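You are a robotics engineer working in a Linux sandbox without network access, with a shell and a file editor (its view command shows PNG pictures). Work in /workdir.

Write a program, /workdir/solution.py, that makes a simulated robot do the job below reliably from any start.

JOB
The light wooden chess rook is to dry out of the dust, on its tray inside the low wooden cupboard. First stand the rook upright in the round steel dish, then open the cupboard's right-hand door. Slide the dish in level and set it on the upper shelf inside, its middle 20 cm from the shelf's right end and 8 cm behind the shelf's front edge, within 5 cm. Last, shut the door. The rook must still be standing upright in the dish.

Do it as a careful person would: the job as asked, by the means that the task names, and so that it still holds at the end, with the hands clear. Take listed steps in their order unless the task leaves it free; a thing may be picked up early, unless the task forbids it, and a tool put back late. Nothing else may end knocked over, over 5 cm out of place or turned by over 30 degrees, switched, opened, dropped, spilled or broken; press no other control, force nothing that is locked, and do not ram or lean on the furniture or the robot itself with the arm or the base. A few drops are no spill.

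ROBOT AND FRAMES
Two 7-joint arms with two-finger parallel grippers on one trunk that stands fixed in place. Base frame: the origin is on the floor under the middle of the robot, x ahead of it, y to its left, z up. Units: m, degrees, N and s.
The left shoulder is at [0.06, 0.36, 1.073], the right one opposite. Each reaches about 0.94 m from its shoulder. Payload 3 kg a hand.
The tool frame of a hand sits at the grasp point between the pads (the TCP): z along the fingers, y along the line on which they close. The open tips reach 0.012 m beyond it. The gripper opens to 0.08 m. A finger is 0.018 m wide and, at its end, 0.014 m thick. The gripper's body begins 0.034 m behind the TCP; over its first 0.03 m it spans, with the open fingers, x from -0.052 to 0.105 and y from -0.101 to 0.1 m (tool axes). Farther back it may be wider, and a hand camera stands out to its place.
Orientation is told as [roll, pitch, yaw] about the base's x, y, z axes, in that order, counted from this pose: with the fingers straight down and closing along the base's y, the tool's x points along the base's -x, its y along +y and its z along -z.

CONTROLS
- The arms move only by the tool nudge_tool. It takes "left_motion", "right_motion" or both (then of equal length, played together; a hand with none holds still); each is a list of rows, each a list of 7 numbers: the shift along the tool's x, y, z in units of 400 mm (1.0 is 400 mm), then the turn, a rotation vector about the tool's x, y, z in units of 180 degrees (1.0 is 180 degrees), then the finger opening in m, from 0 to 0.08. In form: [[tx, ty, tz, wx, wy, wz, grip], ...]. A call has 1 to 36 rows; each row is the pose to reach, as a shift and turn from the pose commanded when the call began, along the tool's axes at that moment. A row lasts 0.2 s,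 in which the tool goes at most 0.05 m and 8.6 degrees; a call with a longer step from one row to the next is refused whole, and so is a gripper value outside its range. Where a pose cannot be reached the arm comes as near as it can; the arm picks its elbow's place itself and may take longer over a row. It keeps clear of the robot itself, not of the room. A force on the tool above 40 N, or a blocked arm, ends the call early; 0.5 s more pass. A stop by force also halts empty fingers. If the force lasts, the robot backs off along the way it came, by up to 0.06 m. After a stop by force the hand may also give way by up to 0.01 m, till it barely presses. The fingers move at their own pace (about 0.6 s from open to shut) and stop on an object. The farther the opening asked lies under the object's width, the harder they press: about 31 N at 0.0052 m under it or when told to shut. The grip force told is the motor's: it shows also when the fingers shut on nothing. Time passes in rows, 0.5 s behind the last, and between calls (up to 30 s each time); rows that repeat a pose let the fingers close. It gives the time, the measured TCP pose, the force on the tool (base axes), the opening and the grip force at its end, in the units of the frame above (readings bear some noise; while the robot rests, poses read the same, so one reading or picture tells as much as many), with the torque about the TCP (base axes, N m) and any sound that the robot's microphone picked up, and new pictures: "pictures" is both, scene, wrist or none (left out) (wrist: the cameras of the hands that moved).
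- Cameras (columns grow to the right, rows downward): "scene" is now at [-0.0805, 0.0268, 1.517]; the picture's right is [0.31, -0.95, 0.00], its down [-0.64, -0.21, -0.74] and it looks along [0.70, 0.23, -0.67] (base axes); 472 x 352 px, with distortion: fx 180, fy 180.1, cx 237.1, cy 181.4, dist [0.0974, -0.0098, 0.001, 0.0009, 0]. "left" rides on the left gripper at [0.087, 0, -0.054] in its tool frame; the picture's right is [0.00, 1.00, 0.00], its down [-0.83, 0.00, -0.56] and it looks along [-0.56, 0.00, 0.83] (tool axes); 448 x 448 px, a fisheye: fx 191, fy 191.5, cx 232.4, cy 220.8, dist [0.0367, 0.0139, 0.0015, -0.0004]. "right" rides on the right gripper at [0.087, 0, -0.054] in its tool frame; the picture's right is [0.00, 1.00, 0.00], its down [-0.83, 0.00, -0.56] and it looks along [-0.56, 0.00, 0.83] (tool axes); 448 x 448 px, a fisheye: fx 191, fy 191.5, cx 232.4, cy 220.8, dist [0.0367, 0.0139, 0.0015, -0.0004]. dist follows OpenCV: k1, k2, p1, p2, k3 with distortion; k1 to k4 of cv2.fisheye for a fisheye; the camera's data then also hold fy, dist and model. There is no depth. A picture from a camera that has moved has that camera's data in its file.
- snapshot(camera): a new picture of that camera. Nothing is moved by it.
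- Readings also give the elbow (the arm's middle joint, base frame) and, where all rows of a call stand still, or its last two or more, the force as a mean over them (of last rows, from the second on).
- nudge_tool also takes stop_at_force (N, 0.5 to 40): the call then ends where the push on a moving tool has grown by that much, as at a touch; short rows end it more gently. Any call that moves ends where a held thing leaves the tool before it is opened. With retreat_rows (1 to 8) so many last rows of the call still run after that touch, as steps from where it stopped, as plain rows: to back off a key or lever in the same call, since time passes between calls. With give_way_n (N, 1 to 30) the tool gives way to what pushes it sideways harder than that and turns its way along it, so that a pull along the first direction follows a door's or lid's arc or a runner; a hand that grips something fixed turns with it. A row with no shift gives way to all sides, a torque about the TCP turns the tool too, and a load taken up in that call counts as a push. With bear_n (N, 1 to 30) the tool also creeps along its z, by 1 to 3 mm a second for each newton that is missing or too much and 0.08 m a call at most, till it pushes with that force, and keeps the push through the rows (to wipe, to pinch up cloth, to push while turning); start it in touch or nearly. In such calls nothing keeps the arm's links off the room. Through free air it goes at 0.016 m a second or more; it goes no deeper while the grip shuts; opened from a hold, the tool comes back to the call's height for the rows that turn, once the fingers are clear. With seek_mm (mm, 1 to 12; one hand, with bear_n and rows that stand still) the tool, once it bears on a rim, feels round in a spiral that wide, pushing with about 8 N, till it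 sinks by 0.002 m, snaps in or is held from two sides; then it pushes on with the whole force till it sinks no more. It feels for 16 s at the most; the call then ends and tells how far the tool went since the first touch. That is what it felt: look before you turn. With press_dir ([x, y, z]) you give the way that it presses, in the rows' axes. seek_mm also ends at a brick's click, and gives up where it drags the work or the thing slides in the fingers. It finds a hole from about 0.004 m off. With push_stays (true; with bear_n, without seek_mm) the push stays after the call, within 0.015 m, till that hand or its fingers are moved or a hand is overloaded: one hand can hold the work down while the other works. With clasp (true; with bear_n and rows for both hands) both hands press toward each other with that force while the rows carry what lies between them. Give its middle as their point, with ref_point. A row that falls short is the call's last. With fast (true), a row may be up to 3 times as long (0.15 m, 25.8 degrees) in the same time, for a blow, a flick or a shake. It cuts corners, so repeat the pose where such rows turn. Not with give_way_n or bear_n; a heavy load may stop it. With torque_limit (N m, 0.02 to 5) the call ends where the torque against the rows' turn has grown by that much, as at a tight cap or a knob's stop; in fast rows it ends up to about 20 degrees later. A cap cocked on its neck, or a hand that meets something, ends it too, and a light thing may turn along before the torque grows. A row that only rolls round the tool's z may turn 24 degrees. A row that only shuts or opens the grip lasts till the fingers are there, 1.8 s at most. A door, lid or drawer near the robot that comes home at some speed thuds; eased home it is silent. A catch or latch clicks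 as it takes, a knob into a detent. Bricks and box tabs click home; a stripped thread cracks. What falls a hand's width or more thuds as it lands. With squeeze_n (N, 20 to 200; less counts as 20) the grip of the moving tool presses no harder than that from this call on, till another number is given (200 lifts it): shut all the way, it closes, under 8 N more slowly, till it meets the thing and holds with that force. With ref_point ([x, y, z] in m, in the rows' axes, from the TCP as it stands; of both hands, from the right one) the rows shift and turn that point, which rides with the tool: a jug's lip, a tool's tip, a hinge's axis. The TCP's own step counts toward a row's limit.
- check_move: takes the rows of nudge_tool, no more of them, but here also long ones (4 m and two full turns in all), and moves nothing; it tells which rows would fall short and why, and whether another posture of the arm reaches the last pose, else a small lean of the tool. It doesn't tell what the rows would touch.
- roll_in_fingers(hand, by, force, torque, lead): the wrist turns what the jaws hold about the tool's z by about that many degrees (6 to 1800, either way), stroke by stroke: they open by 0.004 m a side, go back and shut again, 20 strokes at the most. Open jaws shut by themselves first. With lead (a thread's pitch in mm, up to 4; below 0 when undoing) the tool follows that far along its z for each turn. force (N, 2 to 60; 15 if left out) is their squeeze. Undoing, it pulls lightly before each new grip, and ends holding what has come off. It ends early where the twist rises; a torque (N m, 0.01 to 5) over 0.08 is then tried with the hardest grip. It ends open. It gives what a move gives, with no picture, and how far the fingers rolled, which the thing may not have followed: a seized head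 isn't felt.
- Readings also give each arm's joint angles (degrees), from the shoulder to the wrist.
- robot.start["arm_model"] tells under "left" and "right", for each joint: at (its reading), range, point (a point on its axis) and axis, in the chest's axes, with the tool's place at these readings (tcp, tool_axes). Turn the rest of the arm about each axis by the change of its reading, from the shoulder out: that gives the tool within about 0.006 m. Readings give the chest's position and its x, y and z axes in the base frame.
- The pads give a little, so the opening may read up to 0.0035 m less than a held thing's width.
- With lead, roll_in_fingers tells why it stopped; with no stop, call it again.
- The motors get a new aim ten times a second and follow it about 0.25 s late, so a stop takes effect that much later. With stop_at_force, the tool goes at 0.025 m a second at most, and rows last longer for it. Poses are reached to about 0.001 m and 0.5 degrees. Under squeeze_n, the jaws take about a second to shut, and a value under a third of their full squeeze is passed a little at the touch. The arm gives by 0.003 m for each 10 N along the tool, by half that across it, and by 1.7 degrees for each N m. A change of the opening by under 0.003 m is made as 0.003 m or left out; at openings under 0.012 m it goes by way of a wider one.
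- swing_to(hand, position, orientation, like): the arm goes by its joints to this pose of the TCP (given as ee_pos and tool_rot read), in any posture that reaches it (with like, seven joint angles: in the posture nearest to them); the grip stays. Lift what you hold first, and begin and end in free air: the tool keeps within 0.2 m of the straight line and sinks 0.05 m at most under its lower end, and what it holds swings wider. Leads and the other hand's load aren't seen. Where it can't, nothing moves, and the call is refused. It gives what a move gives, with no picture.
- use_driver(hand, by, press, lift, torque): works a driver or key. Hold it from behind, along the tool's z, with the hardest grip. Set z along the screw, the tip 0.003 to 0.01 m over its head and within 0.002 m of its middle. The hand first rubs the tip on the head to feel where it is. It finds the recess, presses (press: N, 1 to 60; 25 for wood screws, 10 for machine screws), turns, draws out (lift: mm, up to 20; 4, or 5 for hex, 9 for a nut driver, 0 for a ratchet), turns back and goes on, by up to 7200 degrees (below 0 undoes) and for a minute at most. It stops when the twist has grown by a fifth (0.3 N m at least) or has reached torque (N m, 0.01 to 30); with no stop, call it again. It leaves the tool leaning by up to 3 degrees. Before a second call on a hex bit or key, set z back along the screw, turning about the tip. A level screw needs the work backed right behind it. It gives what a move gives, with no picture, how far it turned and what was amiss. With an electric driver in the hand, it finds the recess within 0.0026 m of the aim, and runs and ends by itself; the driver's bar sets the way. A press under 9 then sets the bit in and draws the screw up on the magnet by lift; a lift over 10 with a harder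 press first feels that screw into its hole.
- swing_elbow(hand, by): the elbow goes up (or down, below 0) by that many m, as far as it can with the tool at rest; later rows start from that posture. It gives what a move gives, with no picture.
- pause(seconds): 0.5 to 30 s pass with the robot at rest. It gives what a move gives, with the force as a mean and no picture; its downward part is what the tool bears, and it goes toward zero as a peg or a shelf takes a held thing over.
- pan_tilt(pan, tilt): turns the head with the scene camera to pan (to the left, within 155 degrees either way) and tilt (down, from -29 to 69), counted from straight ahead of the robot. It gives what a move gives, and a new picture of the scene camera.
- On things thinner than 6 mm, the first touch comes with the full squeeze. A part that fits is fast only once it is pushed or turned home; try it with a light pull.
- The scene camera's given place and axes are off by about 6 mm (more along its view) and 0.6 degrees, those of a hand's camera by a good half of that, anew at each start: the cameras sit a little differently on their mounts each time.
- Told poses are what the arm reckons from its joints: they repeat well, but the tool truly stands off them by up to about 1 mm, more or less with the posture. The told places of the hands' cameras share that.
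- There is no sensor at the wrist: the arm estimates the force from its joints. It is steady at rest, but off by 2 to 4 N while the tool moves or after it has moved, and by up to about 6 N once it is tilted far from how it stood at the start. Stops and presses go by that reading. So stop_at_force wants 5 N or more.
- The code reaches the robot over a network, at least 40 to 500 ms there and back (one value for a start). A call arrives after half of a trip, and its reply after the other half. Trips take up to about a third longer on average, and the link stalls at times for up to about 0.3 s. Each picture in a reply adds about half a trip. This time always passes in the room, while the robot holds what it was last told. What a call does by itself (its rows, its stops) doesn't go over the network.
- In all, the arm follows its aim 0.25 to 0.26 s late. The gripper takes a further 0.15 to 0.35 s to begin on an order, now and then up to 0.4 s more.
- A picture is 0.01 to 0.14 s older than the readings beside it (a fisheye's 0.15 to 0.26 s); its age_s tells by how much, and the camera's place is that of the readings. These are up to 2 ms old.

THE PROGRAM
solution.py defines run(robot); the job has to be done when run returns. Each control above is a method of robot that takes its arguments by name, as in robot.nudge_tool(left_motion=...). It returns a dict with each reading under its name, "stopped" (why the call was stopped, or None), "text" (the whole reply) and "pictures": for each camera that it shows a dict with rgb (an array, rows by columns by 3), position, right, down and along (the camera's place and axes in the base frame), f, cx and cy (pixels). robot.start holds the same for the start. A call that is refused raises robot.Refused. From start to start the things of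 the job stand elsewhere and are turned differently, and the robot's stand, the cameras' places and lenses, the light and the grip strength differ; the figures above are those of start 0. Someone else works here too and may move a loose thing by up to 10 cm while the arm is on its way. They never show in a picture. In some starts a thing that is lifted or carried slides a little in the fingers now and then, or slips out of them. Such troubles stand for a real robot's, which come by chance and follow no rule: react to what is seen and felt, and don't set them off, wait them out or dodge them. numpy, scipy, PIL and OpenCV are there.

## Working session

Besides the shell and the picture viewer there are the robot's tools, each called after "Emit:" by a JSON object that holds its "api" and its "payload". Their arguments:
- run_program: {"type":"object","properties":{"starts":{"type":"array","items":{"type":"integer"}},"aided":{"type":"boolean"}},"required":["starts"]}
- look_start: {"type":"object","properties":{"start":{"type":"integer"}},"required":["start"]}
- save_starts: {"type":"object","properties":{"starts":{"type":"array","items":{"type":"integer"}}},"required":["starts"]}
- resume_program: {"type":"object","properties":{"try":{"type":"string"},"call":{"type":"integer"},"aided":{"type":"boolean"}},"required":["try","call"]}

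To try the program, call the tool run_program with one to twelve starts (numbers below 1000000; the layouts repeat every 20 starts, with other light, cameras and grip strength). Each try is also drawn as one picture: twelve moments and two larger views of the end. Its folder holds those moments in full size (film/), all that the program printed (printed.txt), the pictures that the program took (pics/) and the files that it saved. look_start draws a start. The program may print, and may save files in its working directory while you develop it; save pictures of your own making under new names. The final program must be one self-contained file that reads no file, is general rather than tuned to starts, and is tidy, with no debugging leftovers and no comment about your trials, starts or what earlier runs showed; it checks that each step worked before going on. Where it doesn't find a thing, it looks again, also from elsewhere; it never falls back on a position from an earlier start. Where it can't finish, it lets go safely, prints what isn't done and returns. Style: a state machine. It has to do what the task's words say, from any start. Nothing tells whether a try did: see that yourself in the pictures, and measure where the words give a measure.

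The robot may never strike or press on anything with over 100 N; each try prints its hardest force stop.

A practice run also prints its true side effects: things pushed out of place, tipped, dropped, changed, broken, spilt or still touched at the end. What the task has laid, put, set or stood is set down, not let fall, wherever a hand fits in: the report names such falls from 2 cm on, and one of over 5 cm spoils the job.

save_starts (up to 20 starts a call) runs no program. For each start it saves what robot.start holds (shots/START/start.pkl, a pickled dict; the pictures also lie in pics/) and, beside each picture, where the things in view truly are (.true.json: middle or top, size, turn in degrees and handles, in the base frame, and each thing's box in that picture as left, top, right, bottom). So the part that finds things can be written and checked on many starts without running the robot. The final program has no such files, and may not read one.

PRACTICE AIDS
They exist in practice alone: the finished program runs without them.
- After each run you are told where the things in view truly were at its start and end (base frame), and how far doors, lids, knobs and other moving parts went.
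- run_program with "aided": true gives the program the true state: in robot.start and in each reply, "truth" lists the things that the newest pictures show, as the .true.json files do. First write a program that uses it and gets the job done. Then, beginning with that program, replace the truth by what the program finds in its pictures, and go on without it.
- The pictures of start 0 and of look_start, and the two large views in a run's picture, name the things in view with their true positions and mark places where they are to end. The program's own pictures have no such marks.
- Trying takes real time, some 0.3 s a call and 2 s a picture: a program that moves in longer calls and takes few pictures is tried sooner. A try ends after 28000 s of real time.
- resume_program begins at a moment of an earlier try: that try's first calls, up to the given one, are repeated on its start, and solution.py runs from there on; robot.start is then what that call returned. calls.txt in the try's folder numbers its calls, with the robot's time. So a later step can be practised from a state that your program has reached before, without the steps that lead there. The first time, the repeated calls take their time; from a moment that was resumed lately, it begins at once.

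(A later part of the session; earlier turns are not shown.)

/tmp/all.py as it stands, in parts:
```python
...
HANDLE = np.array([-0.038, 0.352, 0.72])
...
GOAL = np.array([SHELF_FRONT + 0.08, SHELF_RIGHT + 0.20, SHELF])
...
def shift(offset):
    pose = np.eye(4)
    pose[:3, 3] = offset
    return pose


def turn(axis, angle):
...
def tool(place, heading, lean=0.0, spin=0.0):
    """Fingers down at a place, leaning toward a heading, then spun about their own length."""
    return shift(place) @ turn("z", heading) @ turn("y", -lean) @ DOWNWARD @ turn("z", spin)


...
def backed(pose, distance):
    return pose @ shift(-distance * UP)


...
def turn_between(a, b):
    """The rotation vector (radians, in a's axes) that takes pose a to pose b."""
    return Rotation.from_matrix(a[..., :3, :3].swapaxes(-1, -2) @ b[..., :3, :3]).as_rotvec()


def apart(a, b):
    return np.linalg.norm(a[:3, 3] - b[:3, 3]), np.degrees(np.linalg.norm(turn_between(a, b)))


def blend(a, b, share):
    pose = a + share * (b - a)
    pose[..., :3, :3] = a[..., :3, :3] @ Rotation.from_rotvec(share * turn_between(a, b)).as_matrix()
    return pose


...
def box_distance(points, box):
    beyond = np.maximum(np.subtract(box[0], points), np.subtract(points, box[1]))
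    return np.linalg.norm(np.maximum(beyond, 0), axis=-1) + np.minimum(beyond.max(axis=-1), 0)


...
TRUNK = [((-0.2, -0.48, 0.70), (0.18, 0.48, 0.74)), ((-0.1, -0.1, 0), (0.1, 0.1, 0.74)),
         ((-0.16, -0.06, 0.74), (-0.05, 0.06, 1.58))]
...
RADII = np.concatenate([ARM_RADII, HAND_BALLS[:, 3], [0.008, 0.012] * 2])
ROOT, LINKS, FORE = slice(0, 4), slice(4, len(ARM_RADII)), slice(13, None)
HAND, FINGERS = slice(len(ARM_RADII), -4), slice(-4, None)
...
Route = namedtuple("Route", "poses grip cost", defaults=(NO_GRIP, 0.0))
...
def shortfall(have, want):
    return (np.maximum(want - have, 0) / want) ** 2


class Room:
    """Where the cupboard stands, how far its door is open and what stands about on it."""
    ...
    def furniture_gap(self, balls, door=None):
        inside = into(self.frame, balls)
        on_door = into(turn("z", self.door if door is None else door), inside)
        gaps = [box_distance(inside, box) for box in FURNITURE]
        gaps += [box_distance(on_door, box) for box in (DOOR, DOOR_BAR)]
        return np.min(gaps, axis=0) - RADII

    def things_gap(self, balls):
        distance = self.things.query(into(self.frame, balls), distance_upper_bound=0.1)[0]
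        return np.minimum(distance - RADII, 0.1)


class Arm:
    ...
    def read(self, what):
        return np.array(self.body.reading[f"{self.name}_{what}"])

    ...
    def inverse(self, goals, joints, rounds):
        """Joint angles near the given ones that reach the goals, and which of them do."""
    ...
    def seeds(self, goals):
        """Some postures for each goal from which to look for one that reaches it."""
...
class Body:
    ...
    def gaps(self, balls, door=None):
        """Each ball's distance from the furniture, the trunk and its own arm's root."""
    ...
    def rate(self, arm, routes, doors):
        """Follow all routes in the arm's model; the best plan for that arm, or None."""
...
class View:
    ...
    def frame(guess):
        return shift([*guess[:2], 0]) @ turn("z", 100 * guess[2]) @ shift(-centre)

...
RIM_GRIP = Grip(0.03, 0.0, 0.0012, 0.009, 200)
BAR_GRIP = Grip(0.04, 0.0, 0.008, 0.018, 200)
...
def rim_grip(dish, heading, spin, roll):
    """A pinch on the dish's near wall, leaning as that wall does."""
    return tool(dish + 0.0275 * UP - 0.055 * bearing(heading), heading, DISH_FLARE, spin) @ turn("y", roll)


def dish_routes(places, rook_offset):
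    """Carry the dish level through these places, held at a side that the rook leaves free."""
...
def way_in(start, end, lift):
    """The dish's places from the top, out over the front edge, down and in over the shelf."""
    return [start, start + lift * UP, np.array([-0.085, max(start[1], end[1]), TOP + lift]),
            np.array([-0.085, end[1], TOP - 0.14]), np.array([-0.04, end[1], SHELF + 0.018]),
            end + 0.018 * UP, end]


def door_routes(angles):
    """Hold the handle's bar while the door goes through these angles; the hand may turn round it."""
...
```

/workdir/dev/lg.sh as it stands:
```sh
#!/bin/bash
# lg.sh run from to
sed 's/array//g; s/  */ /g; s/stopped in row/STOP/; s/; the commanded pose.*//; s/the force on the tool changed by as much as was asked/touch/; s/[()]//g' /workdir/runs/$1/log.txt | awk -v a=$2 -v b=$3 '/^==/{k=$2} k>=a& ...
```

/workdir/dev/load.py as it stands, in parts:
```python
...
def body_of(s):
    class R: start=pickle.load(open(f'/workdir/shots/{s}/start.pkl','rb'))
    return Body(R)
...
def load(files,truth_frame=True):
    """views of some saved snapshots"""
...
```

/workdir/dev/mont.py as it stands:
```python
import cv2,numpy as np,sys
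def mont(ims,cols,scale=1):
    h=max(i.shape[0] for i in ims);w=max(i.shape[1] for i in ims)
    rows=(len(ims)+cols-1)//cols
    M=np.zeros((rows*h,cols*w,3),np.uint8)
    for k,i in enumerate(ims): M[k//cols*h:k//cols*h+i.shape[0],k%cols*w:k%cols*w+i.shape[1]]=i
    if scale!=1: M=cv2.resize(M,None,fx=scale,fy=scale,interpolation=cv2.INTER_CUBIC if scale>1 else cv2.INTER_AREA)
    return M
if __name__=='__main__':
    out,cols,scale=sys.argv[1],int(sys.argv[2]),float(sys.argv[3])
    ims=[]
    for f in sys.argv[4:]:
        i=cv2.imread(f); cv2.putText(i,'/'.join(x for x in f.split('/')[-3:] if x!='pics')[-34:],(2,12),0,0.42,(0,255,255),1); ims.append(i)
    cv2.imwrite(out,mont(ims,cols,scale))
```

```bash
cd /workdir && cat > dev/feas3.py <<'EOF'
exec(open('/workdir/dev/load.py').read())
LAY=[((.726,.198),45),((.761,.162),45),((.726,.056),45),((.655,.056),45),((.726,.127),45),((.797,.339),45),((.761,.092),45),((.655,.127),45),((.603,-.424),0)]
b=body_of(0)
def diag(self, arm, routes, doors, extra=0):
    keys = self.room.frame @ np.array([route.poses for route in routes])
    joints = arm.seeds(keys[:, 0])
    if extra:
        rnd=np.random.default_rng(1)
        joints=np.vstack([joints]+[np.clip(joints+rnd.normal(0,45,joints.shape),arm.low+5,arm.high-5) for _ in range(extra)])
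    which = np.arange(len(joints)) % len(routes)
    first, fine = arm.inverse(keys[which, 0], joints, 30)
    print('   seeds ok',fine.sum(),'of',len(fine))
    which, first, joints = which[fine], first[fine], first[fine]
    openings = np.array([route.grip.opening for route in routes])
    least = np.full((len(which), 5), np.inf)
    stops = [(0, 0, 0.0)]
    for leg in range(1, keys.shape[1]):
        a, b = keys[:, leg - 1], keys[:, leg]
        size = max(np.linalg.norm((a - b)[:, :3, 3], axis=1).max() / 0.05, np.linalg.norm(turn_between(a, b), axis=1).max() / 0.25)
        stops += [(leg - 1, leg, share) for share in np.linspace(0, 1, int(size) + 2)[1:]]
    for a, b, share in stops:
        if not len(which): return
        before = joints
        joints, fine = arm.inverse(blend(keys[which, a], keys[which, b], share), joints, 5)
        balls = arm.balls(joints, openings[which])
        gap = self.gaps(balls, doors and doors[a] + share * (doors[b] - doors[a]))
        slack = np.minimum(joints - arm.low, arm.high - joints)
        slack[:, 3] = np.minimum(slack[:, 3], joints[:, 3] - 30)
        least = np.minimum(least, np.stack([gap[:, LINKS].min(1), gap[:, HAND].min(1), self.room.things_gap(balls).min(1), slack.min(1), 45 - np.abs(joints - before).max(1)], axis=1))
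        bad=[~fine, least[:,0]<=.008, least[:,1]<=.002, least[:,3]<=0, least[:,4]<=0]
        ok=~np.any(bad,axis=0)
        if (~ok).any(): print('   leg',b,'%.2f'%share,'n',len(which),'reach,link,hand,slack,jump',[int(x.sum()) for x in bad],'link idx',Counter((gap[bad[1]][:,LINKS].argmin(1)+4).tolist()).most_common(3))
        which, first, joints, least = which[ok], first[ok], joints[ok], least[ok]
    cost = shortfall(least, np.array([0.05, 0.02, 0.02, 30, 30])) @ [2, 1, 2, 2, 1]
    for i in np.argsort(cost)[:5]: print('   best',which[i],round(cost[i],2),least[i],first[i].round(),joints[i].round())
if __name__=='__main__':
    b.room=Room(shift([.726,.056,0])@turn('z',45)); b.room.door=83
    routes=list(dish_routes(way_in(np.array([.134,.279,.8]),GOAL,.018),np.zeros(3)))
    for arm in b.arms: print(arm.name); diag(b,arm,routes,None,3)
    b.room=Room(shift([.603,-.424,0]))
    angles=list(np.linspace(0,83,9)); routes=list(door_routes(angles))
    for arm in b.arms: print(arm.name); diag(b,arm,routes,[0,*angles,83],3)
EOF
python dev/feas3.py
```

```text
left
   seeds ok 5761 of 7056
   leg 1 0.50 n 5761 reach,link,hand,slack,jump [127, 0, 0, 0, 0] link idx []
   leg 1 1.00 n 5634 reach,link,hand,slack,jump [19, 0, 0, 0, 0] link idx []
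   leg 2 1.00 n 5615 reach,link,hand,slack,jump [6, 0, 0, 0, 0] link idx []
   leg 3 0.12 n 5609 reach,link,hand,slack,jump [256, 0, 0, 0, 0] link idx []
   leg 3 0.25 n 5353 reach,link,hand,slack,jump [125, 0, 0, 0, 0] link idx []
   leg 3 0.38 n 5228 reach,link,hand,slack,jump [148, 28, 0, 0, 0] link idx [(6, 28)]
   leg 3 0.50 n 5052 reach,link,hand,slack,jump [205, 60, 0, 0, 0] link idx [(6, 60)]
   leg 3 0.62 n 4788 reach,link,hand,slack,jump [226, 64, 0, 0, 0] link idx [(6, 64)]
   leg 3 0.75 n 4506 reach,link,hand,slack,jump [207, 69, 0, 0, 0] link idx [(6, 69)]
   leg 3 0.88 n 4244 reach,link,hand,slack,jump [167, 141, 0, 0, 0] link idx [(6, 141)]
   leg 3 1.00 n 3955 reach,link,hand,slack,jump [174, 96, 0, 0, 1] link idx [(6, 96)]
   leg 4 0.25 n 3704 reach,link,hand,slack,jump [131, 2, 0, 0, 0] link idx [(6, 2)]
   leg 4 0.50 n 3571 reach,link,hand,slack,jump [56, 0, 0, 0, 0] link idx []
   leg 4 0.75 n 3515 reach,link,hand,slack,jump [70, 0, 0, 0, 0] link idx []
   leg 4 1.00 n 3445 reach,link,hand,slack,jump [71, 0, 0, 0, 0] link idx []
   leg 5 0.25 n 3374 reach,link,hand,slack,jump [112, 234, 0, 0, 0] link idx [(15, 210), (14, 20), (13, 4)]
   leg 5 0.50 n 3035 reach,link,hand,slack,jump [58, 215, 0, 0, 0] link idx [(16, 211), (13, 4)]
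   leg 5 0.75 n 2763 reach,link,hand,slack,jump [43, 80, 0, 0, 0] link idx [(12, 49), (13, 29), (10, 1)]
   leg 5 1.00 n 2647 reach,link,hand,slack,jump [53, 154, 0, 0, 0] link idx [(12, 86), (11, 55), (10, 13)]
   leg 6 0.25 n 2449 reach,link,hand,slack,jump [30, 799, 0, 0, 0] link idx [(12, 723), (16, 36), (11, 22)]
   leg 6 0.50 n 1620 reach,link,hand,slack,jump [20, 899, 0, 0, 0] link idx [(12, 829), (13, 70)]
   leg 6 0.75 n 706 reach,link,hand,slack,jump [22, 526, 0, 0, 0] link idx [(12, 497), (13, 29)]
   leg 6 1.00 n 161 reach,link,hand,slack,jump [13, 137, 0, 0, 0] link idx [(12, 118), (16, 13), (13, 6)]
   leg 7 1.00 n 20 reach,link,hand,slack,jump [5, 0, 0, 0, 0] link idx []
   best 97 1.89 [ 0.024  0.032  0.1    5.564 35.445] [  20.   24.   -5.  117.  150.  -25. -203.] [  34.   83.  -11.   78.  140.  -13. -168.]
   best 97 2.06 [ 0.024  0.032  0.1    4.    35.396] [  21.   24.   -7.  117.  152.  -24. -205.] [  34.   83.  -12.   77.  144.  -13. -172.]
   best 145 2.1 [ 0.011  0.037  0.1   10.21  31.275] [ 81.  32. -64. 141.  29.  17. -50.] [ 46.  80. -21. 101.  38.  -2. -41.]
   best 229 2.1 [ 0.011  0.025  0.1   10.229 31.261] [ 79.  51. -67. 120.  34.  47. -12.] [ 46.  80. -21. 101.  38.  -2. -40.]
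   best 61 2.11 [ 0.011  0.025  0.1   10.221 26.498] [ 23.  10. -20. 152.  -2.  -3. -79.] [ 46.  80. -21. 101.  38.  -2. -41.]
right
   seeds ok 2985 of 7056
   leg 1 0.50 n 2985 reach,link,hand,slack,jump [67, 0, 0, 0, 0] link idx []
   leg 1 1.00 n 2918 reach,link,hand,slack,jump [490, 0, 0, 507, 0] link idx []
   leg 3 0.12 n 2391 reach,link,hand,slack,jump [40, 0, 0, 0, 0] link idx []
   leg 3 0.25 n 2351 reach,link,hand,slack,jump [37, 0, 0, 0, 0] link idx []
   leg 3 0.38 n 2314 reach,link,hand,slack,jump [42, 0, 0, 0, 0] link idx []
   leg 3 0.50 n 2272 reach,link,hand,slack,jump [40, 7, 0, 0, 0] link idx [(7, 7)]
   leg 3 0.62 n 2225 reach,link,hand,slack,jump [53, 94, 0, 0, 0] link idx [(7, 94)]
   leg 3 0.75 n 2078 reach,link,hand,slack,jump [48, 107, 0, 0, 0] link idx [(7, 107)]
   leg 3 0.88 n 1934 reach,link,hand,slack,jump [36, 92, 0, 0, 0] link idx [(7, 92)]
   leg 3 1.00 n 1817 reach,link,hand,slack,jump [30, 61, 0, 0, 0] link idx [(7, 61)]
   leg 4 0.25 n 1731 reach,link,hand,slack,jump [5, 0, 0, 0, 0] link idx []
   leg 4 0.50 n 1726 reach,link,hand,slack,jump [8, 0, 0, 0, 0] link idx []
   leg 4 0.75 n 1718 reach,link,hand,slack,jump [7, 0, 0, 0, 0] link idx []
   leg 4 1.00 n 1711 reach,link,hand,slack,jump [2, 24, 0, 0, 0] link idx [(13, 13), (14, 11)]
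   leg 5 0.25 n 1685 reach,link,hand,slack,jump [2, 163, 1, 0, 0] link idx [(14, 81), (15, 73), (13, 8)]
   leg 5 0.50 n 1522 reach,link,hand,slack,jump [5, 85, 0, 0, 0] link idx [(16, 77), (10, 6), (11, 2)]
   leg 5 0.75 n 1434 reach,link,hand,slack,jump [6, 18, 0, 0, 0] link idx [(10, 18)]
   leg 5 1.00 n 1411 reach,link,hand,slack,jump [348, 73, 8, 10, 0] link idx [(15, 32), (16, 20), (9, 17)]
   leg 6 0.25 n 1058 reach,link,hand,slack,jump [1058, 0, 0, 0, 0] link idx []
left
   seeds ok 2739 of 5880
   leg 0 0.00 n 2739 reach,link,hand,slack,jump [0, 357, 228, 0, 0] link idx [(6, 357)]
   leg 1 0.50 n 2157 reach,link,hand,slack,jump [53, 0, 160, 0, 0] link idx []
   leg 1 1.00 n 1959 reach,link,hand,slack,jump [14, 0, 1068, 0, 0] link idx []
   leg 2 0.50 n 882 reach,link,hand,slack,jump [131, 7, 1, 0, 0] link idx [(6, 7)]
   leg 2 1.00 n 744 reach,link,hand,slack,jump [50, 44, 0, 0, 0] link idx [(6, 44)]
   leg 3 0.50 n 650 reach,link,hand,slack,jump [13, 59, 3, 0, 0] link idx [(6, 59)]
   leg 3 1.00 n 576 reach,link,hand,slack,jump [17, 62, 0, 0, 0] link idx [(6, 36), (16, 26)]
   leg 4 0.50 n 497 reach,link,hand,slack,jump [20, 75, 0, 0, 0] link idx [(16, 48), (6, 27)]
   leg 4 1.00 n 405 reach,link,hand,slack,jump [12, 50, 0, 6, 0] link idx [(16, 33), (6, 17)]
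   leg 5 0.50 n 339 reach,link,hand,slack,jump [29, 29, 0, 11, 0] link idx [(16, 20), (6, 9)]
   leg 5 1.00 n 284 reach,link,hand,slack,jump [80, 3, 1, 78, 0] link idx [(6, 3)]
   leg 6 0.50 n 197 reach,link,hand,slack,jump [54, 3, 0, 49, 0] link idx [(6, 3)]
   leg 6 1.00 n 135 reach,link,hand,slack,jump [45, 1, 26, 43, 0] link idx [(6, 1)]
   leg 7 0.50 n 53 reach,link,hand,slack,jump [34, 0, 38, 28, 0] link idx []
right
   seeds ok 2634 of 5880
   leg 0 0.00 n 2634 reach,link,hand,slack,jump [0, 286, 219, 0, 0] link idx [(7, 286)]
   leg 1 0.50 n 2130 reach,link,hand,slack,jump [72, 0, 603, 0, 0] link idx []
   leg 1 1.00 n 1458 reach,link,hand,slack,jump [12, 0, 906, 0, 0] link idx []
   leg 2 0.50 n 547 reach,link,hand,slack,jump [126, 2, 10, 0, 0] link idx [(7, 2)]
   leg 2 1.00 n 419 reach,link,hand,slack,jump [124, 7, 5, 0, 0] link idx [(7, 7)]
   leg 3 0.50 n 288 reach,link,hand,slack,jump [85, 7, 1, 0, 0] link idx [(7, 7)]
   leg 3 1.00 n 195 reach,link,hand,slack,jump [59, 27, 0, 0, 0] link idx [(16, 17), (7, 10)]
   leg 4 0.50 n 111 reach,link,hand,slack,jump [26, 19, 0, 0, 0] link idx [(16, 18), (7, 1)]
   leg 4 1.00 n 71 reach,link,hand,slack,jump [7, 8, 0, 0, 0] link idx [(7, 5), (16, 3)]
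   leg 5 0.50 n 56 reach,link,hand,slack,jump [8, 5, 6, 0, 0] link idx [(7, 3), (16, 2)]
   leg 5 1.00 n 38 reach,link,hand,slack,jump [7, 7, 0, 0, 0] link idx [(16, 6), (7, 1)]
   leg 6 0.50 n 26 reach,link,hand,slack,jump [1, 2, 0, 0, 0] link idx [(15, 2)]
   leg 6 1.00 n 23 reach,link,hand,slack,jump [1, 0, 4, 0, 0] link idx []
   leg 7 1.00 n 18 reach,link,hand,slack,jump [6, 1, 7, 0, 0] link idx [(16, 1)]
   leg 8 0.50 n 11 reach,link,hand,slack,jump [0, 0, 7, 0, 0] link idx []
   leg 8 1.00 n 4 reach,link,hand,slack,jump [1, 0, 2, 0, 0] link idx []
   leg 10 1.00 n 2 reach,link,hand,slack,jump [0, 0, 2, 0, 0] link idx []
```

```bash
cd /workdir && python - <<'EOF'
import json,glob
f=glob.glob('shots/19/pics/*scene*.true.json')[0]
d=json.load(open(f))
L=d if isinstance(d,list) else d.get('things',d)
for t in L:
    if 'door' in t['name']: print(t)
EOF
cat > dev/e6.py <<'EOF'
exec(open('/workdir/dev/feas3.py').read().split("if __name__")[0])
def routes_(angles,zs=(0.72,)):
    holds = ((20,0),(28, 0), (40, 0), (55, 0), (62, 180), (75, 180),(90,0),(90,180))
    R=[];T=[]
    for (lean, spin), first, last,z in product(holds, range(-45, 46, 15), range(-60, 61, 15),zs):
        H=np.r_[HANDLE[:2],z]
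        poses = [turn("z", angle) @ tool(H, heading, lean, spin) for angle, heading in zip(angles, np.linspace(first, last, len(angles)))]
        R.append(Route([backed(poses[0], 0.04), *poses, backed(poses[-1], 0.04)], BAR_GRIP, abs(first - last) / (2 * np.ptp(angles) + 1))); T.append((lean,spin,first,last,z))
    return R,T
for piv,yaw in LAY[::-1]:
    b.room=Room(shift([*piv,0])@turn('z',yaw)); print('==',piv,yaw)
    for goal in (83,76,70,64):
        angles=list(np.linspace(0,goal,9)); R,T=routes_(angles)
        out=[]
        for arm in b.arms:
            p=b.rate(arm,R,[0,*angles,goal]); out.append(p and (arm.name,[t for t,r in zip(T,R) if r.poses is p.poses][0],round(float(p.cost),2)))
        print('  ',goal,out)
EOF
python dev/e6.py
```

```text
{'name': 'right paint cupboard door', 'centre': [0.612, -0.224, 0.441], 'handles': [[0.565, -0.072, 0.67]], 'moves': 'turns', 'axis': [0.0, 0.0, 1.0], 'pivot': [0.603, -0.424, 0.44], 'now': 0.0, 'shut_open': [0.0, 108.0], 'box': [206, 176, 273, 249]}
== (0.603, -0.424) 0
   83 [None, ('right', (28, 0, 15, 15, 0.72), 2.5)]
   76 [None, None]
   70 [None, None]
   64 [None, ('right', (40, 0, 15, 30, 0.72), 2.98)]
== (0.655, 0.127) 45
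   83 [('left', (40, 0, 30, 30, 0.72), 1.34), ('right', (40, 0, 30, 30, 0.72), 1.13)]
   76 [('left', (62, 180, 30, -45, 0.72), 0.99), ('right', (40, 0, 30, 30, 0.72), 0.85)]
   70 [('left', (62, 180, 30, -30, 0.72), 0.79), ('right', (40, 0, 30, 30, 0.72), 0.84)]
   64 [('left', (55, 0, 30, 30, 0.72), 0.48), ('right', (40, 0, 30, 30, 0.72), 0.83)]
== (0.761, 0.092) 45
   83 [None, ('right', (28, 0, 15, 15, 0.72), 0.82)]
   76 [('left', (62, 180, 0, -60, 0.72), 1.32), ('right', (40, 0, 30, 30, 0.72), 0.79)]
   70 [('left', (62, 180, 0, -45, 0.72), 0.62), ('right', (40, 0, 30, 30, 0.72), 0.79)]
   64 [('left', (62, 180, 0, -30, 0.72), 0.46), ('right', (55, 0, 30, 30, 0.72), 0.48)]
== (0.797, 0.339) 45
   83 [('left', (75, 180, 15, -60, 0.72), 0.93), None]
   76 [('left', (62, 180, 15, -45, 0.72), 0.58), None]
   70 [('left', (62, 180, 15, -30, 0.72), 0.5), None]
   64 [('left', (62, 180, 15, -15, 0.72), 0.41), None]
== (0.726, 0.127) 45
   83 [('left', (40, 0, 0, -30, 0.72), 1.56), ('right', (28, 0, 15, 15, 0.72), 0.83)]
   76 [('left', (62, 180, 0, -45, 0.72), 0.7), ('right', (40, 0, 30, 30, 0.72), 0.81)]
   70 [('left', (62, 180, 0, -30, 0.72), 0.54), ('right', (40, 0, 30, 30, 0.72), 0.81)]
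   64 [('left', (55, 0, 15, 15, 0.72), 0.41), ('right', (55, 0, 30, 30, 0.72), 0.52)]
== (0.655, 0.056) 45
   83 [('left', (28, 0, 15, 15, 0.72), 1.46), ('right', (40, 0, 30, 30, 0.72), 1.15)]
   76 [('left', (40, 0, 15, 15, 0.72), 0.81), ('right', (40, 0, 30, 30, 0.72), 0.87)]
   70 [('left', (40, 0, 15, 15, 0.72), 0.81), ('right', (40, 0, 30, 30, 0.72), 0.87)]
   64 [('left', (55, 0, 15, 15, 0.72), 0.38), ('right', (40, 0, 30, 30, 0.72), 0.86)]
== (0.726, 0.056) 45
   83 [('left', (28, 0, 15, -30, 0.72), 3.28), ('right', (28, 0, 15, 15, 0.72), 0.95)]
   76 [('left', (40, 0, 0, -30, 0.72), 2.25), ('right', (40, 0, 15, 15, 0.72), 0.64)]
   70 [('left', (40, 0, 0, 0, 0.72), 1.13), ('right', (40, 0, 15, 15, 0.72), 0.64)]
   64 [('left', (62, 180, 0, -45, 0.72), 0.56), ('right', (40, 0, 15, 15, 0.72), 0.64)]
== (0.761, 0.162) 45
   83 [('left', (62, 180, 0, -60, 0.72), 1.33), ('right', (40, 0, 15, 30, 0.72), 1.47)]
   76 [('left', (62, 180, 0, -45, 0.72), 0.55), ('right', (40, 0, 15, 15, 0.72), 0.89)]
   70 [('left', (62, 180, 0, -30, 0.72), 0.46), ('right', (40, 0, 15, 15, 0.72), 0.89)]
   64 [('left', (62, 180, 0, -15, 0.72), 0.37), ('right', (40, 0, 15, 15, 0.72), 0.89)]
== (0.726, 0.198) 45
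   83 [('left', (40, 0, 0, -30, 0.72), 1.17), ('right', (40, 0, 15, -15, 0.72), 2.5)]
   76 [('left', (62, 180, 15, -45, 0.72), 0.64), ('right', (40, 0, 15, 15, 0.72), 1.92)]
   70 [('left', (62, 180, 15, -30, 0.72), 0.57), ('right', (40, 0, 15, 15, 0.72), 1.92)]
   64 [('left', (55, 0, 15, 15, 0.72), 0.39), ('right', (40, 0, 15, 15, 0.72), 1.92)]
```

```bash
cd /workdir && cat > dev/e7.py <<'EOF'
exec(open('/workdir/dev/feas3.py').read().split("if __name__")[0])
def routes_(places):
    R=[];T=[]
    for first, last, spin, roll in product(range(-90, 91, 30), range(-90, 91, 15), (90, -90), (-40,-30,-20, 0, 20,30,40)):
        headings = [first] * 2 + [last] * (len(places) - 2)
        poses = [rim_grip(place, heading, spin, roll) for place, heading in zip(places, headings)]
        R.append(Route([backed(poses[0], 0.05), *poses, backed(poses[-1], 0.05)], RIM_GRIP, abs(first - last) / 300));T.append((first,last,spin,roll))
    return R,T
for piv,yaw in LAY:
    b.room=Room(shift([*piv,0])@turn('z',yaw)); print('==',piv,yaw); b.room.door=83 if yaw else 70
    R,T=routes_(way_in(np.array([.134,.279,.8]),GOAL,.018))
    for rl in (0,20,30,40):
        out=[]
        for arm in b.arms:
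            p=b.rate(arm,[r for r,t in zip(R,T) if abs(t[3])==rl],None); out.append(p and (arm.name,[t for t,r in zip(T,R) if r.poses is p.poses][0],round(float(p.cost),2),p.joints.round().astype(int).tolist()))
        print('  ',rl,out)
EOF
python dev/e7.py
```

```text
== (0.726, 0.198) 45
   0 [('left', (-30, 15, 90, 0), 1.75, [-8, 11, -5, 150, -4, -3, -84]), None]
   20 [('left', (-60, -15, 90, 20), 2.07, [29, 18, -46, 151, -20, -13, -92]), None]
   30 [('left', (90, 30, -90, 30), 3.16, [25, 28, -26, 119, -43, 37, -103]), None]
   40 [('left', (0, -75, 90, 40), 1.72, [34, 32, -30, 115, -28, 61, -14]), None]
== (0.761, 0.162) 45
   0 [('left', (-30, 0, 90, 0), 1.74, [17, 15, -20, 144, 23, 1, -99]), None]
   20 [('left', (0, 30, 90, -20), 1.72, [-17, 17, 9, 146, -7, -12, -51]), None]
   30 [None, None]
   40 [('left', (0, -75, 90, 40), 1.91, [34, 38, -29, 106, -23, 66, -15]), None]
== (0.726, 0.056) 45
   0 [('left', (-90, -15, -90, 0), 2.47, [5, 12, -9, 139, 54, 23, -7]), None]
   20 [None, None]
   30 [('left', (60, 30, -90, 30), 2.73, [50, 24, -39, 131, -54, 22, -105]), None]
   40 [('left', (60, 30, -90, 40), 1.3, [38, 21, -26, 131, -87, 26, -78]), None]
== (0.655, 0.056) 45
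   0 [None, None]
   20 [None, None]
   30 [('left', (60, 30, -90, 30), 1.7, [55, 15, -41, 141, -67, 25, -93]), None]
   40 [('left', (60, 45, -90, 40), 1.06, [29, 11, -13, 143, -94, 33, -70]), None]
== (0.726, 0.127) 45
   0 [('left', (-30, 0, 90, 0), 1.79, [28, 11, -29, 151, 13, -3, -87]), None]
   20 [('left', (0, 30, 90, -20), 1.73, [-13, 13, 12, 153, 9, -16, -59]), None]
   30 [('left', (60, 30, -90, 30), 2.23, [50, 25, -47, 133, -57, 14, -108]), None]
   40 [('left', (-60, -75, 90, 40), 1.57, [48, 17, -49, 142, -95, 22, -4]), None]
== (0.797, 0.339) 45
   0 [('left', (-30, 0, 90, 0), 2.02, [-30, 24, 7, 128, 7, 7, -107]), None]
   20 [('left', (30, 0, 90, -20), 1.96, [20, 34, -32, 121, 60, 4, -81]), None]
   30 [None, None]
   40 [('left', (0, -75, 90, 40), 3.18, [6, 40, -17, 98, -38, 61, -21]), None]
== (0.761, 0.092) 45
   0 [('left', (-60, -15, 90, 0), 1.87, [-19, 14, 18, 142, 35, 4, -142]), None]
   20 [('left', (-60, -30, 90, 20), 2.9, [51, 23, -50, 147, -3, -7, -91]), None]
   30 [None, None]
   40 [('left', (60, 30, -90, 40), 1.63, [45, 28, -40, 126, -83, 17, -81]), None]
== (0.655, 0.127) 45
   0 [('left', (-60, 0, -90, 0), 2.12, [66, 7, -68, 154, 79, 12, -3]), None]
   20 [('left', (-30, -30, -90, -20), 1.89, [50, 27, -35, 129, 147, -26, -23]), None]
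   30 [('left', (60, 30, -90, 30), 1.92, [58, 16, -54, 144, -75, 17, -93]), None]
   40 [('left', (90, 45, -90, 40), 1.55, [45, 21, -34, 134, -60, 38, -79]), None]
== (0.603, -0.424) 0
   0 [None, ('right', (-30, -15, -90, 0), 1.96, [27, 30, -3, 110, -33, 31, -8])]
   20 [None, ('right', (0, 0, -90, 20), 1.14, [27, 30, -2, 110, -46, 38, -24])]
   30 [None, ('right', (0, 15, -90, 30), 1.23, [45, 35, -19, 105, -37, 46, -27])]
   40 [None, ('right', (30, 30, -90, 40), 1.45, [55, 34, -34, 117, -60, 25, -29])]
```

```bash
cd /workdir && cat >> dev/feas3.py <<'EOF'
EOF
python - <<'EOF'
s=open('/workdir/dev/feas3.py').read()
s=s.replace("if __name__","""def trace(arm,poses,joints,opening,doors=None):
    keys=b.room.frame@np.array(poses); j=joints[None]
    j,_=arm.inverse(keys[:1],j,30)
    for leg in range(1,len(keys)):
        d,a=apart(keys[leg-1],keys[leg])
        for share in np.linspace(0,1,int(max(d/.05,a/14))+2)[1:]:
            j,f=arm.inverse(blend(keys[leg-1],keys[leg],share)[None],j,5)
            balls=arm.balls(j,opening); door=doors and doors[leg-1]+share*(doors[leg]-doors[leg-1])
            g=b.gaps(balls,door)[0]; fg=b.room.furniture_gap(balls,door)[0]
            tg=np.min([box_distance(balls,bx)[0]-RADII for bx in TRUNK],axis=0)
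            il=g[LINKS].argmin()+4; ih=g[HAND].argmin()+17
            w=lambda i:'furn' if g[i]==fg[i] else 'trunk' if g[i]==tg[i] else 'root'
            print('  leg',leg,'%.2f'%share,bool(f[0]),j[0].round().astype(int),'link %d %.3f %s'%(il,g[il],w(il)),'hand %d %.3f %s'%(ih-17,g[ih],w(ih)))
if __name__""")
open('/workdir/dev/feas3.py','w').write(s)
EOF
cat > dev/e8.py <<'EOF'
exec(open('/workdir/dev/e6.py').read().split("for piv")[0])
b.room=Room(shift([.603,-.424,0]))
angles=list(np.linspace(0,83,9)); R,T=routes_(angles)
arm=b.arms[1]
p=b.rate(arm,R,[0,*angles,83])
trace(arm,p.poses,p.joints,.04,[0,*angles,83])
for t in [(40,0,30,30,.72),(62,180,15,15,.72),(62,180,15,60,.72)]:
    r=R[T.index(t)]; print(t)
    k=b.room.frame@np.array(r.poses[:1]); s=arm.seeds(k); j,f=arm.inverse(np.repeat(k,len(s),0),s,30)
    print(j[f].round())
    if f.any(): trace(arm,r.poses,j[f][0],.04,[0,*angles,83])
EOF
python dev/e8.py
```

```text
  leg 1 1.00 True [  55   50  -16  105  137   -3 -105] link 15 0.111 furn hand 4 0.004 furn
  leg 2 0.50 True [  62   48  -22  113  140    4 -109] link 15 0.111 furn hand 6 0.004 furn
  leg 2 1.00 True [  68   45  -26  120  143   10 -114] link 15 0.111 furn hand 4 0.004 furn
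  leg 3 0.50 True [  72   43  -29  127  145   15 -120] link 15 0.111 furn hand 6 0.004 furn
  leg 3 1.00 True [  76   41  -32  133  146   20 -126] link 15 0.111 furn hand 4 0.004 furn
  leg 4 0.50 True [  78   38  -34  139  147   25 -131] link 7 0.109 trunk hand 6 0.004 furn
  leg 4 1.00 True [  80   36  -36  145  147   30 -137] link 7 0.102 trunk hand 4 0.004 furn
  leg 5 0.50 True [  81   35  -37  151  145   34 -142] link 7 0.101 trunk hand 6 0.004 furn
  leg 5 1.00 True [  82   33  -39  156  144   39 -148] link 16 0.097 root hand 4 0.004 furn
  leg 6 0.50 True [  82   33  -41  160  140   44 -153] link 16 0.080 root hand 6 0.004 furn
  leg 6 1.00 True [  81   33  -44  164  137   49 -159] link 16 0.068 root hand 4 0.004 furn
  leg 7 0.50 True [  79   35  -47  167  131   54 -165] link 16 0.065 root hand 6 0.004 furn
  leg 7 1.00 True [  77   38  -50  169  126   59 -171] link 16 0.067 root hand 4 0.004 furn
  leg 8 0.50 True [  73   42  -53  170  119   64 -177] link 15 0.078 root hand 6 0.004 furn
  leg 8 1.00 True [  69   46  -55  169  112   69 -184] link 14 0.082 root hand 4 0.004 furn
  leg 9 0.50 True [  63   52  -57  167  106   73 -191] link 15 0.084 furn hand 6 0.004 furn
  leg 9 1.00 True [  58   56  -59  165  100   76 -197] link 15 0.065 furn hand 4 0.004 furn
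  leg 10 1.00 True [  61   54  -69  166   91   77 -196] link 15 0.089 furn hand 16 0.005 furn
(40, 0, 30, 30, 0.72)
[[ -24.   51.   45.  124. -150.   26.  115.]]
  leg 1 1.00 True [ -20   58   42  117 -150   26  113] link 14 0.082 furn hand 0 0.006 furn
  leg 2 0.50 True [ -23   57   43  121 -156   25  114] link 14 0.082 furn hand 0 0.005 furn
  leg 2 1.00 False [ -26   56   45  126 -160   24  113] link 14 0.082 furn hand 0 0.007 furn
  leg 3 0.50 False [ -33   58   48  130 -160   24  107] link 14 0.082 furn hand 0 0.009 furn
  leg 3 1.00 False [ -40   62   50  134 -160   23   98] link 14 0.083 furn hand 4 0.009 furn
  leg 4 0.50 False [ -48   66   50  138 -160   22   86] link 14 0.087 furn hand 0 0.009 furn
  leg 4 1.00 False [ -55   69   49  141 -160   19   73] link 14 0.095 furn hand 0 0.007 furn
  leg 5 0.50 False [ -60   70   47  144 -160   15   62] link 13 0.098 trunk hand 0 0.006 furn
  leg 5 1.00 False [ -64   69   44  145 -160   11   52] link 13 0.077 trunk hand 0 0.006 furn
  leg 6 0.50 False [ -66   66   41  146 -160    5   45] link 13 0.064 trunk hand 0 0.005 furn
  leg 6 1.00 False [ -67   63   37  146 -160   -1   38] link 12 0.052 furn hand 0 0.005 furn
  leg 7 0.50 False [ -66   60   33  145 -160   -7   32] link 12 0.034 furn hand 0 0.005 furn
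  leg 7 1.00 False [ -64   57   29  144 -160  -13   27] link 13 0.009 furn hand 10 0.004 trunk
  leg 8 0.50 False [ -61   54   23  142 -160  -20   21] link 13 -0.021 furn hand 10 0.002 trunk
  leg 8 1.00 False [ -57   52   18  139 -160  -25   16] link 13 -0.039 furn hand 10 0.001 trunk
  leg 9 0.50 False [ -52   51   12  135 -160  -29   11] link 13 -0.036 furn hand 10 -0.004 trunk
  leg 9 1.00 False [ -48   51    6  131 -160  -29    6] link 13 -0.031 furn hand 10 -0.004 trunk
  leg 10 1.00 False [ -47   46    3  130 -160  -29    6] link 13 0.002 furn hand 16 0.002 furn
(62, 180, 15, 15, 0.72)
[[  32.   37.    3.  132. -158.   53.   -6.]]
  leg 1 1.00 True [  31   43    2  124 -159   50   -7] link 13 0.128 furn hand 6 0.020 furn
  leg 2 0.50 False [  32   40    1  130 -160   53   -4] link 16 0.124 trunk hand 4 0.020 furn
  leg 2 1.00 False [  35   38   -1  136 -160   57    0] link 16 0.103 trunk hand 4 0.019 furn
  leg 3 0.50 False [  41   37   -6  142 -160   61    4] link 16 0.084 trunk hand 2 0.019 furn
  leg 3 1.00 False [  50   36  -13  148 -160   66    9] link 16 0.068 trunk hand 2 0.018 furn
  leg 4 0.50 False [  65   39  -25  154 -160   72   17] link 16 0.046 root hand 0 0.017 furn
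  leg 4 1.00 False [  88   49  -37  159 -160   79   31] link 16 0.016 root hand 2 0.018 furn
  leg 5 0.50 False [ 108   67  -40  162 -160   87   50] link 7 -0.040 trunk hand 4 0.016 furn
  leg 5 1.00 False [ 116   77  -36  165 -160   95   58] link 7 -0.058 trunk hand 4 0.018 furn
  leg 6 0.50 True [ 115   82  -31  167 -160  106   59] link 7 -0.054 trunk hand 1 0.018 trunk
  leg 6 1.00 True [ 112   88  -26  169 -157  117   58] link 7 -0.051 trunk hand 1 0.006 trunk
  leg 7 0.50 False [ 108   95  -23  169 -155  129   57] link 7 -0.045 trunk hand 0 -0.006 trunk
  leg 7 1.00 False [ 102   95  -22  168 -156  142   54] link 7 -0.034 trunk hand 6 -0.023 furn
  leg 8 0.50 False [  95   95  -26  167 -160  156   49] link 14 -0.003 root hand 8 -0.026 furn
  leg 8 1.00 False [  87   95  -30  166 -160  170   47] link 14 0.013 root hand 5 -0.022 furn
  leg 9 0.50 False [  79   95  -36  162 -160  175   48] link 15 0.018 furn hand 20 -0.032 furn
  leg 9 1.00 False [  68   95  -44  158 -160  175   49] link 16 0.003 furn hand 20 -0.016 furn
  leg 10 1.00 False [  50   95  -55  153 -160  175   53] link 16 0.009 furn hand 0 0.035 furn
(62, 180, 15, 60, 0.72)
[[  32.   37.    3.  132. -158.   53.   -6.]]
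  leg 1 1.00 True [  31   43    2  124 -159   50   -7] link 13 0.128 furn hand 6 0.020 furn
  leg 2 0.50 False [  33   40    0  131 -160   53   -2] link 16 0.125 trunk hand 4 0.019 furn
  leg 2 1.00 False [  37   38   -4  137 -160   57    3] link 16 0.103 trunk hand 2 0.020 furn
  leg 3 0.50 False [  47   37  -13  144 -160   63    8] link 16 0.081 trunk hand 0 0.019 furn
  leg 3 1.00 False [  61   39  -25  151 -160   71   15] link 16 0.064 trunk hand 0 0.017 furn
  leg 4 0.50 False [  85   50  -40  158 -160   82   29] link 16 0.038 root hand 0 0.026 furn
  leg 4 1.00 False [ 114   81  -45  159 -160   96   58] link 7 -0.065 trunk hand 10 0.010 furn
  leg 5 0.50 False [ 123   95  -38  160 -160  107   68] link 6 -0.038 trunk hand 10 0.005 furn
  leg 5 1.00 False [ 120   95  -36  162 -160  121   64] link 7 -0.028 trunk hand 6 -0.004 furn
  leg 6 0.50 False [ 115   95  -35  163 -160  135   60] link 7 -0.039 trunk hand 10 -0.026 furn
  leg 6 1.00 False [ 111   95  -35  163 -160  148   56] link 7 -0.047 trunk hand 11 -0.029 furn
  leg 7 0.50 False [ 105   95  -37  162 -160  163   52] link 7 -0.025 trunk hand 15 -0.021 furn
  leg 7 1.00 False [  99   95  -40  161 -160  175   50] link 15 0.005 furn hand 20 -0.026 furn
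  leg 8 0.50 False [  93   95  -44  158 -160  175   49] link 15 -0.016 furn hand 20 -0.018 furn
  leg 8 1.00 False [  82   95  -51  154 -160  175   49] link 15 -0.001 furn hand 20 0.007 furn
  leg 9 0.50 False [  63   95  -62  147 -160  175   49] link 16 0.045 furn hand 1 0.046 furn
  leg 9 1.00 False [  36   95  -77  137 -160  175   46] link 15 0.117 furn hand 13 0.106 furn
  leg 10 1.00 False [  14   95  -91  134 -160  175   41] link 7 0.133 furn hand 0 0.196 furn
```

```bash
cd /workdir && for r in 013_start1 013_start8; do k=$(grep -E "^== .* stow_dish" runs/$r/log.txt | tail -1 | awk '{print $2}'); bash dev/lg.sh $r $k $k; done; k=$(grep -E "^== .* open_door" runs/013_start12/log.txt | tail -1 | awk '{print $2}'); bash dev/lg.sh 013_start12 $k $k
```

```text
== 27 stow_dish
 swing l 0 t 549.9 [-0.0188 0.173 1.2541] F [0.7, 0.1, -0.6] w 0.0797 0.0 q [-65 -31 58 114 43 60 50] 
 swing l 0 t 551.9 [0.0429 0.1941 1.1991] F [0.9, 1.3, 2.7] w 0.0797 0.2 q [-23 -9 20 120 41 45 10] 
 swing l 0 t 553.7 [0.0642 0.2056 0.9556] F [1.6, 0.3, 1.4] w 0.0797 0.1 q [ 14 13 -15 125 38 31 -29] 
 swing l 0 t 555.7 [0.088 0.2658 0.8741] F [0.4, -0.4, 0.2] w 0.0797 0.0 q [ 54 34 -52 131 32 16 -66] 
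 nudge l 2 t 559.1 [0.0882 0.2662 0.874 ] F [0.4, -0.4, 0.3] w 0.0316 0.1 q [ 54 34 -52 131 32 16 -66] 
 nudge l 2 t 560.1 [0.0882 0.2662 0.874 ] F [0.4, -0.4, 0.4] w 0.0316 0.1 q [ 54 34 -52 131 32 16 -66] 
 snap 95 [[0.1711, 0.2645, 0.842 ], 0, [0.1648, 0.2638, 0.817 ], 0] 82.6
 nudge l 2 t 561.5 [0.0916 0.265 0.8648] F [-0.1, -0.6, 1.2] w 0.0316 0.0 q [ 51 35 -50 130 33 15 -66] 
 nudge l 11 t 564.3 [0.1073 0.2648 0.8269] F [-0.3, 0.1, 1.0] w 0.0316 0.1 q [ 43 39 -42 126 36 12 -69] 
 nudge l 2 t 565.7 [0.1077 0.2654 0.8274] F [-0.2, 2.8, 2.4] w 0.0027 44.3 q [ 43 39 -42 126 36 12 -69] 
 nudge l 2 t 566.8 [0.1068 0.2647 0.845 ] F [0.3, 1.0, -3.3] w 0.0027 44.4 q [ 45 37 -45 126 34 15 -68] 
 nudge l 16 t 570.6 [-0.1396 0.2674 0.8446] F [0.4, 1.0, -4.0] w 0.0027 43.4 q [100 31 -67 154 37 11 -44] 
 nudge l 11 t 573.4 [-0.1393 0.2192 0.6874] F [0.1, -0.9, -2.6] w 0.0027 44.0 q [ 62 50 -26 135 42 -4 -43] 
 nudge l 13 t 576.7 [-0.0946 0.2215 0.4944] F [0.4, 0.3, -1.4] w 0.0027 44.2 q [ 45 81 -16 107 36 -11 -38] 
 nudge l 10 t 579.3 [0.0597 0.2196 0.4933] F [0.0, -0.2, -4.0] w 0.0027 44.0 q [ 27 86 -19 90 31 -3 -48] 
 nudge l 3 t 580.5 [0.0599 0.2195 0.485 ] F [1.5, -0.5, -3.2] w 0.0027 43.4 q [ 27 87 -19 88 30 -3 -49] 
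 nudge l 19 t 583.5 [0.0598 0.2196 0.477 ] F [0.4, -0.2, -3.0] w 0.0027 44.4 q [ 26 89 -19 87 30 -3 -48] STOP 12 left hand: touch
 nudge l 2 t 585.0 [0.0599 0.2195 0.4771] F [0.3, -0.1, -0.9] w 0.0297 0.0 q [ 26 89 -19 87 30 -3 -48] 
 nudge l 4 t 586.4 [0.0416 0.2202 0.5225] F [0.3, 0.3, -0.2] w 0.0297 0.0 q [ 30 80 -19 98 31 -5 -48] 
 cpu 3.0 dish [0.115 0.22 0.449] rook [0.12 , 0.221, 0.463], [0., 0., 1.] door 83.0 plan 'left', 2.15, False
== 21 stow_dish
 swing l 0 t 551.7 [0.091 0.2304 0.8742] F [-0.8, -0.5, 0.0] w 0.0799 0.1 q [ 29 44 -47 110 27 27 -54] 
 nudge l 2 t 553.7 [0.0908 0.2304 0.874 ] F [-0.9, -0.4, 0.0] w 0.03 0.0 q [ 29 44 -47 110 27 27 -53] 
 nudge l 2 t 555.1 [0.0908 0.2304 0.874 ] F [-0.8, -0.4, -0.1] w 0.03 0.0 q [ 29 44 -47 110 27 27 -53] 
 snap 75 [[0.1683, 0.2546, 0.842 ], 0, [0.1619, 0.2539, 0.817 ], 0] 82.8
 nudge l 2 t 557.3 [0.0952 0.2317 0.8644] F [-0.6, 1.4, -0.2] w 0.03 0.1 q [ 28 45 -46 109 28 27 -54] 
 nudge l 10 t 560.2 [0.1086 0.2365 0.8275] F [1.3, 0.8, 2.0] w 0.03 0.0 q [ 23 50 -42 106 29 24 -54] 
 nudge l 2 t 562.2 [0.1095 0.2365 0.8276] F [0.1, 1.6, 1.9] w 0.0044 34.5 q [ 23 50 -42 105 29 24 -54] 
 nudge l 2 t 563.6 [0.1085 0.2358 0.8454] F [1.1, 2.0, -4.5] w 0.0044 34.8 q [ 24 48 -43 106 28 26 -54] 
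 nudge l 16 t 567.8 [-0.1396 0.256 0.845 ] F [1.5, 0.6, -4.2] w 0.0044 34.5 q [ 57 22 -53 153 24 -1 -60] 
 nudge l 11 t 571.0 [-0.14 0.2201 0.6866] F [0.0, 0.5, -4.0] w 0.0041 35.1 q [ 26 47 -18 138 21 -16 -51] 
 nudge l 13 t 574.6 [-0.0948 0.2195 0.4945] F [1.2, 1.4, -3.1] w 0.0037 35.0 q [ 14 81 -10 105 26 -19 -58] 
 nudge l 10 t 577.6 [0.0595 0.2198 0.4939] F [1.4, -0.4, -1.2] w 0.0037 34.8 q [ 2 89 -16 78 18 -2 -60] 
 nudge l 3 t 579.2 [0.0602 0.2194 0.485 ] F [0.9, 0.3, -2.0] w 0.0037 34.8 q [ 1 91 -15 76 18 -2 -60] 
 nudge l 19 t 582.3 [0.0602 0.2198 0.4787] F [1.3, 0.8, 0.3] w 0.0037 34.9 q [ 1 92 -16 74 18 -2 -59] STOP 11 left hand: touch
 nudge l 2 t 584.3 [0.0602 0.2198 0.4788] F [1.9, 0.0, 2.3] w 0.0296 0.1 q [ 1 92 -16 74 18 -2 -59] 
 nudge l 4 t 586.1 [0.0413 0.2194 0.5228] F [0.3, 0.7, -1.1] w 0.0296 0.0 q [ 3 82 -15 88 18 -6 -60] 
 cpu 3.0 dish [0.115 0.22 0.449] rook [0.1204, 0.2188, 0.463 ], [0., 0., 1.] door 83.0 plan 'left', 2.03, False
== 13 open_door
 swing l 0 t 305.5 [0.138 0.5322 1.0928] F [-2.0, -0.6, 3.1] w 0.0798 0.0 q [ 26 -40 -45 144 -34 60 8] 
 swing l 0 t 307.5 [0.1479 0.653 1.1647] F [-0.8, 0.8, 1.5] w 0.0798 0.1 q [-12 -35 -22 137 -16 70 4] 
 swing l 0 t 309.5 [0.1364 0.7214 1.1955] F [-0.7, -0.5, 2.4] w 0.0798 0.0 q [-50 -30 0 130 0 80 0] 
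 swing r 0 t 312.7 [-0.5307 -0.2751 1.1826] F [1.6, -0.5, 0.2] w 0.08 0.0 q [-17 -17 -5 125 18 59 -20] 
 swing r 0 t 314.5 [-0.27 -0.1872 1.1595] F [0.3, 0.0, 0.7] w 0.08 0.1 q [ 14 -4 -8 120 38 38 -40] 
 swing r 0 t 316.4 [-0.0395 0.0337 1.0137] F [-0.8, -1.1, 0.3] w 0.08 0.0 q [ 43 26 -8 103 82 19 -79] 
 swing r 0 t 318.4 [-0.0699 0.3438 0.7585] F [-0.2, -1.6, 0.7] w 0.08 0.0 q [ 73 55 -10 86 123 2 -113] 
 nudge r 2 t 320.7 [-0.0694 0.3444 0.7582] F [0.0, 0.7, 0.3] w 0.04 0.0 q [ 73 56 -10 86 123 2 -112] 
 nudge r 2 t 321.8 [-0.0693 0.3441 0.7583] F [-0.1, 1.0, -0.1] w 0.04 0.2 q [ 73 56 -10 86 123 2 -112] 
 nudge r 2 t 322.9 [-0.063 0.3451 0.7501] F [-0.8, -0.9, -0.1] w 0.04 0.1 q [ 72 58 -9 84 121 1 -111] 
 nudge r 10 t 325.7 [-0.0373 0.3511 0.7214] F [0.8, -0.5, 0.4] w 0.04 0.1 q [ 68 65 -3 74 111 -2 -105] 
 nudge r 2 t 327.2 [-0.038 0.3544 0.7206] F [-1.7, 1.3, -0.6] w 0.0119 37.7 q [ 68 65 -3 74 111 -2 -105] 
 nudge r 36 t 335.1 [-0.3569 0.0035 0.721 ] F [-10.0, -7.6, -0.3] w 0.0118 37.8 q [ 55 44 -40 134 95 64 -162] 
 nudge r 2 t 336.8 [-0.357 0.0037 0.721 ] F [-2.0, -0.4, -0.3] w 0.0398 0.1 q [ 54 44 -40 134 95 64 -162] 
 nudge r 4 t 338.3 [-0.3721 -0.0215 0.7596] F [-1.6, -1.6, 1.7] w 0.0398 0.1 q [ 54 38 -45 136 88 65 -160] 
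 cpu 1.9 dish [0.133 0.281 0.8 ] rook [0.1374, 0.2791, 0.814 ], [0., 0., 1.] door 83.0 plan 'right', 1.28, False
```

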